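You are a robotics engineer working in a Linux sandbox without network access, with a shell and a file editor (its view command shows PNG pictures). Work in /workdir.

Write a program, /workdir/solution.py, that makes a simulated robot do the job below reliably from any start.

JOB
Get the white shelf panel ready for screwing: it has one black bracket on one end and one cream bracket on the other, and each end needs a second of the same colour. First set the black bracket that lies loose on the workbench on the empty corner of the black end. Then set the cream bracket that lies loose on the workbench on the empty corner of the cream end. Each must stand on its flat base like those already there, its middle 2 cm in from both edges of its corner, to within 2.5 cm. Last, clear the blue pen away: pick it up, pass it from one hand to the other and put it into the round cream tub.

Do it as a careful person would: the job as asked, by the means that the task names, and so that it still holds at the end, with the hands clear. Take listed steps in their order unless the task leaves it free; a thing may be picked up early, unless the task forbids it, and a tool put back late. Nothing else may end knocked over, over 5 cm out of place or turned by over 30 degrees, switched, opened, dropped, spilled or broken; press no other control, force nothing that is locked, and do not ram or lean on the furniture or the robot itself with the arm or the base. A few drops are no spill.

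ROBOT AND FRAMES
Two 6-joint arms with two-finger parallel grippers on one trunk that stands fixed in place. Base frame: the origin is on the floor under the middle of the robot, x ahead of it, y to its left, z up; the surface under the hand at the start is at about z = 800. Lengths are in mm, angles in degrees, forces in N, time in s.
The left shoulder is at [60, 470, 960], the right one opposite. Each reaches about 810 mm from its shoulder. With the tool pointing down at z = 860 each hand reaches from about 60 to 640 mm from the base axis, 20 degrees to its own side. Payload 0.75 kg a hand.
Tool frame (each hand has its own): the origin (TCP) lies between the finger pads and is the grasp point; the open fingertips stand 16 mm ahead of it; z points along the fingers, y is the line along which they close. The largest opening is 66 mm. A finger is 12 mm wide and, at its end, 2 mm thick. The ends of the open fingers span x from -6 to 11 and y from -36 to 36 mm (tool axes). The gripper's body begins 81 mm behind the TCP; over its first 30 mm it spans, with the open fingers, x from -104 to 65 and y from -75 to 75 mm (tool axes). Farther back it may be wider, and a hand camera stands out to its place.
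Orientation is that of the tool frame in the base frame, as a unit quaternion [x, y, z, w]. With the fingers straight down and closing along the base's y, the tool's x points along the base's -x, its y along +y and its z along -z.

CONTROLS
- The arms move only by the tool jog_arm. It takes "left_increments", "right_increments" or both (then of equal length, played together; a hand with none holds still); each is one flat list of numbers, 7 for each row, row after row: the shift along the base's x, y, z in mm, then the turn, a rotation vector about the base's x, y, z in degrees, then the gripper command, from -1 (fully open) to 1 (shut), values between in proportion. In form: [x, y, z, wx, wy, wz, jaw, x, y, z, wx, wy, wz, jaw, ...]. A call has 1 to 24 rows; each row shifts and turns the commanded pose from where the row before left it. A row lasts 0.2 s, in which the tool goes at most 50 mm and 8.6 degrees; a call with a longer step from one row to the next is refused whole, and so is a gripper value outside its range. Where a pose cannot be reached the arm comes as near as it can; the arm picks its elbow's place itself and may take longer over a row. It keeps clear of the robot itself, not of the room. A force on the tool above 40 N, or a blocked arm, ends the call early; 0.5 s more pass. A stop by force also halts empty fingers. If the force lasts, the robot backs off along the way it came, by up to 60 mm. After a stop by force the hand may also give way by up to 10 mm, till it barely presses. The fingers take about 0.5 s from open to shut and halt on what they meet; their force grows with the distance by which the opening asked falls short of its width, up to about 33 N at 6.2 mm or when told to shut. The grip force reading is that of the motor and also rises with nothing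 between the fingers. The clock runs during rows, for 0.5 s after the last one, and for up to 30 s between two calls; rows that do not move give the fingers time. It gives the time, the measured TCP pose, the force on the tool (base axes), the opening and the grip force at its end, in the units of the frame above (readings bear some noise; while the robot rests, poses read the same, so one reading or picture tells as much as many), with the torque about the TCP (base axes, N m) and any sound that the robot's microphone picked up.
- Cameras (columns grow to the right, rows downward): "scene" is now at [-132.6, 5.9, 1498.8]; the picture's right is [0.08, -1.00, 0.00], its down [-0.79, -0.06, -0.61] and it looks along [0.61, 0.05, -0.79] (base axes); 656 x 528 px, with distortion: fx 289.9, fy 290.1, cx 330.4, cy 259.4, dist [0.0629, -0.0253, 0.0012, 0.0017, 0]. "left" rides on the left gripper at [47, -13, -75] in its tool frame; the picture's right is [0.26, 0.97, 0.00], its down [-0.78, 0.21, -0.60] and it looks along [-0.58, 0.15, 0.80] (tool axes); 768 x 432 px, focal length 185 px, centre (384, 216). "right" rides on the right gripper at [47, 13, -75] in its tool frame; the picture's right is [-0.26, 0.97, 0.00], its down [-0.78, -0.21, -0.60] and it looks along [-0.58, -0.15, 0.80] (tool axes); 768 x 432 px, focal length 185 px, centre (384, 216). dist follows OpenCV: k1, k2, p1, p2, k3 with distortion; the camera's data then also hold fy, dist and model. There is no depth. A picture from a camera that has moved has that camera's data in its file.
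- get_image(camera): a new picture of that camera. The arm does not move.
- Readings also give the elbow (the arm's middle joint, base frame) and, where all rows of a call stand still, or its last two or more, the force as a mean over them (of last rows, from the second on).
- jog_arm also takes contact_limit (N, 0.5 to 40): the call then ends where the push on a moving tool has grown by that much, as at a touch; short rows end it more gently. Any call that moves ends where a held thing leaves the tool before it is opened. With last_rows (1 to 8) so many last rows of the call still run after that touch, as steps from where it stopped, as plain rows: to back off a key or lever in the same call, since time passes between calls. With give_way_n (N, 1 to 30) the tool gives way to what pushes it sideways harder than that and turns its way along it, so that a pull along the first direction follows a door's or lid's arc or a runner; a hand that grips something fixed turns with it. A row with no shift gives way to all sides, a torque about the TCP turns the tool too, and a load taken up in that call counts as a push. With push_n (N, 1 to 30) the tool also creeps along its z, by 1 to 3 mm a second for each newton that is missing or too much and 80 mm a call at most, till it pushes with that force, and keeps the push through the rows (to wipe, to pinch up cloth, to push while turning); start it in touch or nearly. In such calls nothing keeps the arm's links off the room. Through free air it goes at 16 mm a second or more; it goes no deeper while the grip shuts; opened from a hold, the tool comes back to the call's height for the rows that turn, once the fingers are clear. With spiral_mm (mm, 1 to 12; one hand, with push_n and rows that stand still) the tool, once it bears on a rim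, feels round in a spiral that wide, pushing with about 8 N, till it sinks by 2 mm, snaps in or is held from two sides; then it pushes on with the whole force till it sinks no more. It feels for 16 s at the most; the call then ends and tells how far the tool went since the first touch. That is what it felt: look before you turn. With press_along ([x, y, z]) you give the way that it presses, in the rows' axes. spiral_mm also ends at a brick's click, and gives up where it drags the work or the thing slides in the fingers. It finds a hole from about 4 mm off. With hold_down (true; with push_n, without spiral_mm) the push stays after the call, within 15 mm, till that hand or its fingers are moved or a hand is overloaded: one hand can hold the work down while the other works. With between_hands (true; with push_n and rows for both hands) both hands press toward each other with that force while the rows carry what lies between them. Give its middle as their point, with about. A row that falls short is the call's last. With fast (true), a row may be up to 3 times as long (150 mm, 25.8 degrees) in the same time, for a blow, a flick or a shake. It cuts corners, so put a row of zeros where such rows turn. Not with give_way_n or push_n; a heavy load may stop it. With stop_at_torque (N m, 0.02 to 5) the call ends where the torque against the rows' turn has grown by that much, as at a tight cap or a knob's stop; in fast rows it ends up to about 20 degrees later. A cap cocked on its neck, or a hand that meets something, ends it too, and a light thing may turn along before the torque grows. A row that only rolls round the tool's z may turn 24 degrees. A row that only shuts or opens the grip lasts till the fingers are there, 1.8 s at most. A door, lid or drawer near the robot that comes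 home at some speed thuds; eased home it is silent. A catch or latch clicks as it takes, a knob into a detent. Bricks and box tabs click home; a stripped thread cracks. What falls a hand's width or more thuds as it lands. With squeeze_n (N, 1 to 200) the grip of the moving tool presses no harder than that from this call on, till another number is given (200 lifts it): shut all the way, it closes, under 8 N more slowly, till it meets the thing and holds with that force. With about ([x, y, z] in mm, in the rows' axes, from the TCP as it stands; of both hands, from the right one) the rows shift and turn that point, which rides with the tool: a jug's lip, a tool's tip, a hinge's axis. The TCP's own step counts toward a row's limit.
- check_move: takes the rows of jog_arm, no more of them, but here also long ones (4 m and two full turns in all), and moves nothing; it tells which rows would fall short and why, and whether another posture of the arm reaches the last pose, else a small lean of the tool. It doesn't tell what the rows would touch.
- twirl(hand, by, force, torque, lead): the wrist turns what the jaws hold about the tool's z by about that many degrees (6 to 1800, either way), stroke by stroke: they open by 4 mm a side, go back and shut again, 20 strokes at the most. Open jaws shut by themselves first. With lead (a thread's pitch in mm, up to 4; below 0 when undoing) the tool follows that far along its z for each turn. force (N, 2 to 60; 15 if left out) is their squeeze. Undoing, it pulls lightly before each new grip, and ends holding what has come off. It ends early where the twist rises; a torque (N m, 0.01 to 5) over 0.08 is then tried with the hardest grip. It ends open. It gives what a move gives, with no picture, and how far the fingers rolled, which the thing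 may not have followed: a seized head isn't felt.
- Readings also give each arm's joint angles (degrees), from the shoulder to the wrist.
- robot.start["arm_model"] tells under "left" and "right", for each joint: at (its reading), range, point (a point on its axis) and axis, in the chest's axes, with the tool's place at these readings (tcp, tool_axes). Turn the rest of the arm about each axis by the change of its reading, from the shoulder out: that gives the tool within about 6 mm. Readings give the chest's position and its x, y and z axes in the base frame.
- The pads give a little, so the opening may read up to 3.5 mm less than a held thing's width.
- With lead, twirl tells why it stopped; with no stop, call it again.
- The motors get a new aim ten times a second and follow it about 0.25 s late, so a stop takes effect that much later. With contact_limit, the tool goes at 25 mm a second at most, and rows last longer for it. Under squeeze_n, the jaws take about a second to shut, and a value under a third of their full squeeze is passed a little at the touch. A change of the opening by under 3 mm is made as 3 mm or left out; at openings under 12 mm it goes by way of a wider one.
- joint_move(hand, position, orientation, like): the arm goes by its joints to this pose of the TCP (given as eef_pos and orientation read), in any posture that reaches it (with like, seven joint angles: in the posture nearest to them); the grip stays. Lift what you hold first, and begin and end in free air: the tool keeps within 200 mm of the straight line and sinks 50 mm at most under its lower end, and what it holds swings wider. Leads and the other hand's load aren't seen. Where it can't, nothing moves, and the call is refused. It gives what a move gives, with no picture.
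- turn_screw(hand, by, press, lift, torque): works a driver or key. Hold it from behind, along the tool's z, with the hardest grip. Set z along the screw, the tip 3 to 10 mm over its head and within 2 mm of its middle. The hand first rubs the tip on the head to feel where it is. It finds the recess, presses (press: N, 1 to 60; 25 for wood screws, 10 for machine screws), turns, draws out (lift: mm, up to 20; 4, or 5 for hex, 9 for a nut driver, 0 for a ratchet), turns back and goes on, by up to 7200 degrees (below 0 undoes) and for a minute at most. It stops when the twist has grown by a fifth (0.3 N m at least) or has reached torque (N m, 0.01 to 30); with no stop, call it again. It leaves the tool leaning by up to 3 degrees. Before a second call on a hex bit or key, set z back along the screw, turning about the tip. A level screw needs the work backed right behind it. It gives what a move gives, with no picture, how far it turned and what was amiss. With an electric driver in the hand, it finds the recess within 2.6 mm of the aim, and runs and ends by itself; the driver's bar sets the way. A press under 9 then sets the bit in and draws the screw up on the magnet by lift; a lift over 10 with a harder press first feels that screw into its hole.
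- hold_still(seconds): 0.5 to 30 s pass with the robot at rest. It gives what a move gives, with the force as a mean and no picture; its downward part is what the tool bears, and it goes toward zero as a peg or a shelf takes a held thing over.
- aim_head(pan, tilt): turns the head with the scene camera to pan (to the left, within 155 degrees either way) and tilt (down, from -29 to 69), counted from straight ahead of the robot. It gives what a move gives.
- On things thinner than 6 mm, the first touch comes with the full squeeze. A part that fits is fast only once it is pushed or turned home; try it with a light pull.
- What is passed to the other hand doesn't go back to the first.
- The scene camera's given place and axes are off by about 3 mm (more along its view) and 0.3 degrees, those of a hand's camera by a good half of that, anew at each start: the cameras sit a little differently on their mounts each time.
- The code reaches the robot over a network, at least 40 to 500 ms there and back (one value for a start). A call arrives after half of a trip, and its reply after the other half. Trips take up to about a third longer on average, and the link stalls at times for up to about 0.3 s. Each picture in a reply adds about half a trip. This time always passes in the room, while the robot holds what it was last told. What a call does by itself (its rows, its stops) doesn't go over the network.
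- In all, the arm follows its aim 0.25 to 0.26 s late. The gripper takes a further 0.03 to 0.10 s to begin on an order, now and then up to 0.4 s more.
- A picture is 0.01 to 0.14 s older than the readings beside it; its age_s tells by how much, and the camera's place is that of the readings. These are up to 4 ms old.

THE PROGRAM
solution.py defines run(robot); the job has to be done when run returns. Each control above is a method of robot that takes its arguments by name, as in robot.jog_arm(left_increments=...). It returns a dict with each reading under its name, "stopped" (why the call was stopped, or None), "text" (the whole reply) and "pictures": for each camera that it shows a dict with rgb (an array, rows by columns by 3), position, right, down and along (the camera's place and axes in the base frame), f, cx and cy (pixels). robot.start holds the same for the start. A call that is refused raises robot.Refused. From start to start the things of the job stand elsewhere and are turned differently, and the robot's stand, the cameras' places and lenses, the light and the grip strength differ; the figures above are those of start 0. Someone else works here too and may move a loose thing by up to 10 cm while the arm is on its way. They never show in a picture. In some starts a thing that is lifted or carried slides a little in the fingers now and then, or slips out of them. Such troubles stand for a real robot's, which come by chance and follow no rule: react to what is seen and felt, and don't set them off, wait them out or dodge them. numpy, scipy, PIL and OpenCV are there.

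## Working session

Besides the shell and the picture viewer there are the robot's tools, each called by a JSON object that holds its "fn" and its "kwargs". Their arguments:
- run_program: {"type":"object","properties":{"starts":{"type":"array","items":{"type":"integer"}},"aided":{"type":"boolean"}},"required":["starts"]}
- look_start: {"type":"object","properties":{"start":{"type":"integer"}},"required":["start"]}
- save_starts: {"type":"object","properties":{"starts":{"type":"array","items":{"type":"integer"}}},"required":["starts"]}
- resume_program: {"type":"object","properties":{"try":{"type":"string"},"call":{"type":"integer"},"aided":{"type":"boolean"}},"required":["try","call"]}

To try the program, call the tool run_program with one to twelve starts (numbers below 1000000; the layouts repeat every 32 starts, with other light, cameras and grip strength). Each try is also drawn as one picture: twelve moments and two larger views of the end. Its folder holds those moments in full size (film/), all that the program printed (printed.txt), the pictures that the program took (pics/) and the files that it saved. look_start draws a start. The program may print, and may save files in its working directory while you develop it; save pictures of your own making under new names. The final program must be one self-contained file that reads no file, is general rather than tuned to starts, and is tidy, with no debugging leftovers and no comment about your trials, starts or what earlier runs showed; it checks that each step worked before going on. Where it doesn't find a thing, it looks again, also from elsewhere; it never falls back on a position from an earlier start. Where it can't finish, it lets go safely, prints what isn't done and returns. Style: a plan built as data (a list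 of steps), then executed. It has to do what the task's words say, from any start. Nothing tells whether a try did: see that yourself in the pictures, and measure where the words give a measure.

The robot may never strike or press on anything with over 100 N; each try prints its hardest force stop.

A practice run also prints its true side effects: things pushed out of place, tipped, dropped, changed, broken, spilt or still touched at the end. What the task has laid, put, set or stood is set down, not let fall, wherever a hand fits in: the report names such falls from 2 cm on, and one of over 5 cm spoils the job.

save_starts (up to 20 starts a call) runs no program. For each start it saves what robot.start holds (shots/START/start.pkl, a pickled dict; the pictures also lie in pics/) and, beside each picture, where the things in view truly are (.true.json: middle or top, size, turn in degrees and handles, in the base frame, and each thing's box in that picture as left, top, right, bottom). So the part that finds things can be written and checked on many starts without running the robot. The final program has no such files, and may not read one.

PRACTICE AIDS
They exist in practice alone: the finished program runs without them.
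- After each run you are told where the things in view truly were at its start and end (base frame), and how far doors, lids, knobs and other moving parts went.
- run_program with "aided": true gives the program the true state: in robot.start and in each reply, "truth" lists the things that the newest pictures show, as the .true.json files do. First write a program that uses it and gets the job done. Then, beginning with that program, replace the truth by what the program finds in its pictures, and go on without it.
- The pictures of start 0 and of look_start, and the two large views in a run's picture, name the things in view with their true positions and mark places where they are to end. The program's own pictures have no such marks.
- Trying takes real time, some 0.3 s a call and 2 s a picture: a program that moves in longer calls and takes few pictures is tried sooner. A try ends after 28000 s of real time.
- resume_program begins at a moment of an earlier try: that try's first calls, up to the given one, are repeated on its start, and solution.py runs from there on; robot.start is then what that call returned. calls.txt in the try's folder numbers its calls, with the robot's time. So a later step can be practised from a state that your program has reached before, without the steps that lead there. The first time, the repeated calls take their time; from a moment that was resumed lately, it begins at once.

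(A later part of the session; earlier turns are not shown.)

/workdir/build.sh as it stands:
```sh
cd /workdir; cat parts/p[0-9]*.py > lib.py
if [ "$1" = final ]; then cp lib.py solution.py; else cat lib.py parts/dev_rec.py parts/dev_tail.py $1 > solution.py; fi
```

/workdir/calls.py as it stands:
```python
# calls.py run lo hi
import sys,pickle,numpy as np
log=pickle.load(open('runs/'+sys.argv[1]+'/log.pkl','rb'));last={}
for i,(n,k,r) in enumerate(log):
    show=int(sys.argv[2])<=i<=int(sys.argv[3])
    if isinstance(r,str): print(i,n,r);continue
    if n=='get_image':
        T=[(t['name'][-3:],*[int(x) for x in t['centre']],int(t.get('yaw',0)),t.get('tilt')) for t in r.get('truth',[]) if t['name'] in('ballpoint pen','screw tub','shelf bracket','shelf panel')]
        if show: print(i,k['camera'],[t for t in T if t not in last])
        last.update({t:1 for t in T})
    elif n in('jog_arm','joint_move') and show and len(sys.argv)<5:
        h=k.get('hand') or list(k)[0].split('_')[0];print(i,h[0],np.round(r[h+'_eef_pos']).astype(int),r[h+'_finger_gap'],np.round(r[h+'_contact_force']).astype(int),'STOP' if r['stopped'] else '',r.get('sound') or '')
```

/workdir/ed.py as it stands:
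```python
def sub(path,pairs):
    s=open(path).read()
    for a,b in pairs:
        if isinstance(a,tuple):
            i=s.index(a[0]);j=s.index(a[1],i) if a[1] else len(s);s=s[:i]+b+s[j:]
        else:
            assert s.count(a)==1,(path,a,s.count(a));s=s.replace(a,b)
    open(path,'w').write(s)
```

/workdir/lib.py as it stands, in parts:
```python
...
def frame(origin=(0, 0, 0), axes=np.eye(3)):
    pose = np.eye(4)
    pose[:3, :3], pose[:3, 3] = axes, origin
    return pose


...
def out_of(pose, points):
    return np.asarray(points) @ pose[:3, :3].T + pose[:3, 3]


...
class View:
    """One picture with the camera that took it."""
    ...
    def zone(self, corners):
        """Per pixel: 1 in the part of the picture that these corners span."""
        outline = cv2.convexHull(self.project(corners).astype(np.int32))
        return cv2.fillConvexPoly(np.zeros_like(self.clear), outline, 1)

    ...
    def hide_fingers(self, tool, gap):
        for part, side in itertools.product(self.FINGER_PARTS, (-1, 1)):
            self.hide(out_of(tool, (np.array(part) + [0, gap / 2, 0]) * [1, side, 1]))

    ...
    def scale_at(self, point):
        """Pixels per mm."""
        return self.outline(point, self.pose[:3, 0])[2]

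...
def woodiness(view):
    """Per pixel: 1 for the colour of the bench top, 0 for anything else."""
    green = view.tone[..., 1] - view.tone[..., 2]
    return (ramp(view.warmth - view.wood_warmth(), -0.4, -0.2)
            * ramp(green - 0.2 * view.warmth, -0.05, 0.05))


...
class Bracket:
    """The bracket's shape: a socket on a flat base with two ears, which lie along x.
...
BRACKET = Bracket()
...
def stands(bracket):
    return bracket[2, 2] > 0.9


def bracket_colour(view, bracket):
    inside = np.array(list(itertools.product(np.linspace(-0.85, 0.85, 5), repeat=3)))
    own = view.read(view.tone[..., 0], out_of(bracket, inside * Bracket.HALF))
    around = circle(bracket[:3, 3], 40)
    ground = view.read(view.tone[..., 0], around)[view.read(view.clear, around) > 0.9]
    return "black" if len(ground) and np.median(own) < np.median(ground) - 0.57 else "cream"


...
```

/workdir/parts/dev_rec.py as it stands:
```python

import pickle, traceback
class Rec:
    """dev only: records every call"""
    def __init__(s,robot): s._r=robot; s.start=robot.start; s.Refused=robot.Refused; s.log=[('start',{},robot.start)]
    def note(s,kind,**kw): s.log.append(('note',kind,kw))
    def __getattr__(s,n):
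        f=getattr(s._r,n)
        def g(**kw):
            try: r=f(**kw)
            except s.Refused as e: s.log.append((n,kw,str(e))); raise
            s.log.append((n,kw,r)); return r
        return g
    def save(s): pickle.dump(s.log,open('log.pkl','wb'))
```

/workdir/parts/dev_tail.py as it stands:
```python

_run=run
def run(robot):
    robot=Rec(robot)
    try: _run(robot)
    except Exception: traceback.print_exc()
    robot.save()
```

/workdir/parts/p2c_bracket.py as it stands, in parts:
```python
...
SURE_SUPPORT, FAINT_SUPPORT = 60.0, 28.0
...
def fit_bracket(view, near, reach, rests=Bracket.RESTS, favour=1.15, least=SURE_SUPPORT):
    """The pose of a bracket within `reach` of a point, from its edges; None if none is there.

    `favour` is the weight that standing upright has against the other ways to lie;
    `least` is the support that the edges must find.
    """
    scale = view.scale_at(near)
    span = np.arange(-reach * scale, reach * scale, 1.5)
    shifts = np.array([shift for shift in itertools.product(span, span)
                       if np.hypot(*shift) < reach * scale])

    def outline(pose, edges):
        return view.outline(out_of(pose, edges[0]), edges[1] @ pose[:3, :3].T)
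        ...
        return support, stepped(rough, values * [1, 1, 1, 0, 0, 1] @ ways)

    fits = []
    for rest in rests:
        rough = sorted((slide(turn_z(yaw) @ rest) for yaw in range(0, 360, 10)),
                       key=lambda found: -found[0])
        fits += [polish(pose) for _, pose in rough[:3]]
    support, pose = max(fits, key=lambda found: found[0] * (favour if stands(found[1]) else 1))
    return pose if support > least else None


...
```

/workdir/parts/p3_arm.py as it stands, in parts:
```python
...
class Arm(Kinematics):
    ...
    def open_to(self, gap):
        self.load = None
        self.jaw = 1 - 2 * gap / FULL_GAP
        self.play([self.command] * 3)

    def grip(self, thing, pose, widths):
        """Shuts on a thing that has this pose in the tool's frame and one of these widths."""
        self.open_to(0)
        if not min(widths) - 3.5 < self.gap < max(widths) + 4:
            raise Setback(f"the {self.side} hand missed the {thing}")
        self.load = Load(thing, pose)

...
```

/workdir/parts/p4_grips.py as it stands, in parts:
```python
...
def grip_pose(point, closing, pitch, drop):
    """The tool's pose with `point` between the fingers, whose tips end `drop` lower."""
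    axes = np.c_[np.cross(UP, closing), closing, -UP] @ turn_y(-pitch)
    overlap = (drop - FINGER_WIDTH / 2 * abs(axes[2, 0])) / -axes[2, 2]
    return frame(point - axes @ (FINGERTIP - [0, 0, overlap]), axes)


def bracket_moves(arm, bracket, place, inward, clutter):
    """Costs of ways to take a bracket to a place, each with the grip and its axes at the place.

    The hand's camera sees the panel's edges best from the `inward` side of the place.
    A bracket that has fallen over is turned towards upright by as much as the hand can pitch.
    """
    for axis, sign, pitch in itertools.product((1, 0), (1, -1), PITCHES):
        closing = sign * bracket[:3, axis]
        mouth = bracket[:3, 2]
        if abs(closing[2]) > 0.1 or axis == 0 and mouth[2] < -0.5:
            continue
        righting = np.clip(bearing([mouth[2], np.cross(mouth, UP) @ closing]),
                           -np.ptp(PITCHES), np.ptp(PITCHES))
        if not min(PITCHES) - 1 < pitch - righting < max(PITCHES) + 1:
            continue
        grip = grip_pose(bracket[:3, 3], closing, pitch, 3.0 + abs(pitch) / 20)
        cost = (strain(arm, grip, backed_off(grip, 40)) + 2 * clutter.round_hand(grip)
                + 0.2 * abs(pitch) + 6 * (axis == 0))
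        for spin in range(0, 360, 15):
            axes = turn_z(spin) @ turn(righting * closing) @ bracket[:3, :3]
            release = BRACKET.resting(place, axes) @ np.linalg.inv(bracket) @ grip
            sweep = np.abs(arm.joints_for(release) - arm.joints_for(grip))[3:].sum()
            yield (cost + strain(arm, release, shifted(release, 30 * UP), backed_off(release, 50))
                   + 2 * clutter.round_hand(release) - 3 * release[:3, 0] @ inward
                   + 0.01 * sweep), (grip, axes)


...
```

```bash
cd /workdir && cat > t_iso.py <<'E'
import pickle,glob,numpy as np,sys
from lib import *
rows=[]
for f in sorted(glob.glob('runs/*/fits.pkl')):
    run=f[:-9];log=[l for l in pickle.load(open(run+'/log.pkl','rb')) if l[0]!='note']
    for i,p,sup,reach,err in pickle.load(open(f,'rb')):
        if sup<25 or reach<25: continue
        r=log[i][2];side=log[i][1]['camera'];v=View(r['pictures'][side])
        j=max(k for k in range(i) if isinstance(log[k][2],dict) and side+'_eef_pos' in log[k][2]);q=log[j][2]
        v.hide_fingers(frame(q[side+'_eef_pos'],Rotation.from_quat(q[side+'_orientation']).as_matrix()),q[side+'_finger_gap'])
        z=v.zone(out_of(p,BRACKET.points));s=v.scale_at(p[:3,3])
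        d=ndimage.distance_transform_edt(1-z)/s
        ring=(d>3)&(d<12)&(v.clear>0);w=woodiness(v)
        box=v.zone(out_of(p,np.array(list(itertools.product((-1,1),repeat=3)))*Bracket.HALF*.9))*v.clear>0
        rows.append((run[5:],i,int(sup),int(stands(p)),bracket_colour(v,p),int(err),round(float(w[ring].mean()),2),round(float(w[box].mean()),2),int(p[2,3])))
pickle.dump(rows,open('tmp/iso.pkl','wb'))
T=[r for r in rows if r[5]<22];F=[r for r in rows if r[5]>=22]
print('true',len(T));print(*[r for r in T if r[6]<.85 or r[2]<60],sep='\n')
print('false',len(F));print(*sorted([r for r in F if r[6]>.6 or r[3]],key=lambda r:-r[6])[:22],sep='\n')
print([(r[4][0],r[7]) for r in T][::3])
E
sh build.sh; python t_iso.py | tr -d "(),'"
```

```text
true 74
009_start9 46 94 1 black 8 0.38 0.34 810
009_start9 77 69 1 black 10 0.47 0.51 821
010_start10 36 106 1 black 10 0.82 0.29 809
010_start10 39 98 1 black 6 0.81 0.24 810
011_start14 10 59 1 black 8 1.0 0.13 808
011_start14 18 42 1 cream 15 0.22 0.1 806
011_start14 78 67 1 cream 8 0.08 0.08 822
011_start14 110 56 1 black 8 1.0 0.2 807
011_start14 133 52 1 cream 17 0.25 0.1 806
011_start14 176 67 1 cream 8 0.09 0.07 822
011_start14 208 39 1 black 8 1.0 0.17 806
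011_start14 216 44 1 cream 15 0.22 0.11 805
011_start14 275 34 0 cream 7 0.15 0.11 824
011_start14 285 26 0 cream 20 0.9 0.08 814
011_start14 307 57 1 black 8 1.0 0.22 806
011_start14 315 49 1 cream 14 0.23 0.1 810
011_start14 374 37 1 cream 15 0.2 0.11 822
011_start18 184 59 1 black 9 0.44 0.34 805
011_start18 237 63 1 cream 3 0.0 0.09 805
011_start18 463 59 1 black 11 0.41 0.35 799
false 75
011_start14 186 48 0 cream 28 0.94 0.16 822
010_start10 411 25 0 cream 102 0.93 0.83 806
011_start18 132 50 0 cream 170 0.92 0.45 820
011_start18 226 63 0 cream 170 0.92 0.5 820
011_start18 318 63 0 cream 173 0.92 0.49 819
011_start18 411 48 0 cream 172 0.92 0.42 820
011_start18 505 47 0 cream 172 0.91 0.43 820
009_start9 39 44 0 cream 367 0.89 0.17 806
011_start14 35 41 0 cream 366 0.89 0.19 805
011_start14 125 44 0 cream 366 0.89 0.15 806
011_start18 255 49 0 cream 377 0.89 0.16 803
010_start10 132 45 0 cream 680 0.88 0.27 808
010_start10 164 42 0 cream 925 0.85 0.02 811
010_start10 225 41 0 cream 925 0.85 0.04 810
010_start10 319 42 0 cream 926 0.85 0.05 810
010_start10 338 42 0 cream 680 0.85 0.3 809
010_start10 421 41 0 cream 925 0.85 0.03 810
010_start10 161 50 0 cream 927 0.83 0.02 814
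010_start10 222 51 0 cream 929 0.83 0.03 813
010_start10 316 51 0 cream 927 0.83 0.02 814
010_start10 418 48 0 cream 928 0.83 0.02 812
011_start18 380 30 0 cream 152 0.81 0.61 804
[b 0.19 b 0.25 b 0.06 b 0.51 b 0.09 c 0.1 c 0.17 c 0.05 b 0.31 b 0.13 b 0.2 b 0.17 c 0.08 c 0.11 c 0.15 b 0.15 c 0.06 b 0.17 b 0.09 c 0.3 b 0.3 c 0.09 b 0.19 b 0.22 c 0.08]
```

```bash
cd /workdir && python - <<'E'
from ed import sub
sub('parts/p2c_bracket.py',[("    return pose if support > least else None","    return pose if support > (FAINT_SUPPORT if stands(pose) else least) else None"),
("    `least` is the support that the edges must find.","    `least` is the support that those must find, since other things can look like them.")])
sub('parts/p4_grips.py',[("        grip = grip_pose(bracket[:3, 3], closing, pitch, 3.0 + abs(pitch) / 20)","        # Fingers that close along the ears must stay above them.\n        grip = grip_pose(bracket[:3, 3], closing, pitch, 3.0 * axis + abs(pitch) / 20)")])
sub('parts/p3_arm.py',[("""        self.open_to(0)
        if not min(widths) - 3.5 < self.gap < max(widths) + 4:
""","""        opening = self.gap
        self.open_to(0)
        if not min(widths) - 3.5 < self.gap < max(widths) + 4:
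            self.open_to(opening)
""")])
E
grep -B4 -A3 '>>>' runs/011_start17/rep.txt | cut -c1-150; python calls.py 011_start17 90 130 t | grep -v '\[\]$'; grep -h ' grip .*held' runs/011_start*/rep.txt | cut -c1-100 | awk '$5>12'| head -20; sed -n '/^def spot_pen/,/^def tub_outline/p' parts/p2d_pen.py
```

```text
89 fit_pen x [-4.6  4.  -0.   0.   0.  -0.2] res 0.4 ends [[1, 1]] err [-5.  1.  0.]
89 cheapest the pen 0.0
94 fit_pen x [ 3.4  0.9 -0.1  0.   0.   0.6] res 0.2 ends [[1, 1]] err [-2.  3.  0.]
96 fit_pen unseen
96 >>> Setback: the pen is not in sight
103 corner_marks 0.31 [-3.8 -0. ]
103 corner_marks 0.87 [-8.9 -3.9]
103 find_tub sup 29 [632.6  -7.7 800.1] err [9. 0. 0.]
96 right [('pen', 327, -302, 804, 95, 90)]
20 grip right gap 18.3 held [ 1.4 -0.  14.3] q [  8.  11. 128.  -0.  42.  58.] tilt 0
60 grip right gap 18.3 held [ 0.5  0.  16.1] q [ 45.  49.  61.  16.  56. -49.] tilt 20
20 grip right gap 18.3 held [ 5.9 -0.  12.1] q [ 26.   8. 135. -34.  31.  88.] tilt 20
64 grip left gap 18.3 held [ 5.   0.  17.1] q [ 42.  46.  67.  19.  56. 119.] tilt 20
416 grip right gap 17.9 held [ 2.3 -0.  15.8] q [ 24.  17. 116.   0.  46.  31.] tilt 0
458 grip left gap 18.3 held [ 3.3 -0.  11.7] q [ 43.  47.  62.  -0.  70. 132.] tilt 1
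20 grip right gap 18.5 held [ 1.1  0.  12.1] q [ 21.  21. 111.   0.  48. 103.] tilt 0
81 grip right gap 18.5 held [ 1.5 -0.  14.8] q [ 35.  53.  62.  50.  43. -79.] tilt 45
20 grip right gap 18.5 held [ 1.6  0.  13.5] q [ 33.   5. 136.   0.  39. -23.] tilt 0
63 grip left gap 18.3 held [ 1.9  0.  14.9] q [ 43.  46.  66.  17.  55. 126.] tilt 20
21 grip right gap 18.4 held [ 1.4 -0.  13.3] q [ 26.  16. 119.  -0.  45. 145.] tilt 0
62 grip left gap 18.4 held [ 4.1 -0.  11.3] q [ 42.  46.  68.  19.  54. 122.] tilt 20
38 grip right gap 39.7 held [ 1.7 -0.  14.7] q [ 26.  13. 128. -29.  46. 120.] tilt 20
20 grip right gap 18.3 held [ 2.9 -0.  12.8] q [ 17.  13. 124.   0.  43.  16.] tilt 0
61 grip right gap 18.3 held [ 5.2  0.  12.5] q [ 44.  51.  57.  18.  60. -56.] tilt 20
20 grip right gap 18.4 held [ 0.7 -0.  13. ] q [ 16.  14. 122.  -0.  44.  48.] tilt 0
73 grip right gap 18.2 held [ 5.1  0.  14.4] q [ 43.  51.  56.  16.  59. -50.] tilt 20
def spot_pen(view, tub):
    """The rough pose of a pen that lies outside the tub; None if none is seen."""
    grid = bench_grid(BENCH_Z + PEN_RADIUS)
    blue = view.read(ramp(blueness(view), -0.02, 0.22) * (1 - over_tub(view, tub)), grid)
    rows, columns = GRID_STEP * np.mgrid[-24:25, -24:25]
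    candidates = []
    for yaw in range(0, 180, 3):
        local = np.abs(np.stack([columns, rows], -1) @ turn_z(yaw)[:2, :2])
        along, across = local[..., 0] < PEN_LENGTH / 2, local[..., 1]
        barrel, sides = along & (across < 3.5), along & (across > 9) & (across < 18)
        score = averaged(blue, barrel / barrel.sum() - sides / sides.sum())
        candidates.append((score.max(), yaw, score.argmax()))
    score, yaw, index = max(candidates)
    return frame(grid.reshape(-1, 3)[index], turn_z(yaw)) if score > 0.2 else None


def trace_pen(view, pen, reach, free_ends):
    """The blue streak within `reach` of where the pen is expected; None if there is none.

    Gives its two ends in pixels and, for each, whether the pen truly ends there.
    """
    expected = view.project(out_of(pen, PEN_ENDS))
    scale = view.scale_at(pen[:3, 3])
    zone = cv2.line(np.zeros(view.clear.shape, np.uint8), *expected.astype(int).tolist(), 1,
                    int(2 * reach * scale))
    blue = ndimage.binary_opening((blueness(view) > 0.24) & (zone > 0), np.ones((2, 2)))
    pixels = np.argwhere(blue)[:, ::-1].astype(np.float32)
    if len(pixels) < 40:
        return None
    along, middle = cv2.fitLine(pixels, cv2.DIST_HUBER, 3 * scale, 0.01, 0.01).reshape(2, 2)
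    along = along * np.sign(along @ (expected[1] - expected[0]))
    on_line = np.abs((pixels - middle) @ [-along[1], along[0]]) < 9 * scale
    if on_line.mean() < 0.6:
        return None
    ends = middle + np.sort((pixels[on_line] - middle) @ along)[[2, -3], None] * along
    beyond = sample(view.clear, ends + np.outer([-6, 6], along))
    return ends, (beyond > 0.9) & free_ends


def fit_pen(views, pen, spread, pivot=(0, 0, 0), free_ends=(True, True)):
    """Corrects the pen's pose by what the views show.

    `spread` is the doubt in the shift, and in the turn about `pivot`, in the pen's own axes.
    """
    streaks = [trace_pen(view, pen, 35 + 2 * max(spread[:3]), free_ends) for view in views]
    if not all(streaks):
        raise Setback("the pen is not in sight")

    def corrected(values):
        return pen @ about(pivot, twist(values * spread))

    def misfit(values):
        offs = [values]
        for view, (streak, true_ends) in zip(views, streaks):
            ends = view.project(out_of(corrected(values), PEN_ENDS))
            along = unit(ends[1] - ends[0])
            offs += [(streak - ends) @ [-along[1], along[0]] / 2,
                     (streak - ends) @ along * true_ends / 4]
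        return np.concatenate(offs)

    fit = least_squares(misfit, np.zeros(6))
    if np.abs(fit.fun).max() > 4:
        raise Setback("the pen is not where it was")
    return corrected(fit.x)


def tub_outline(view, feet):
```

```bash
cd /workdir && sh build.sh && python -c "import solution"
```

```text
(no output)
```

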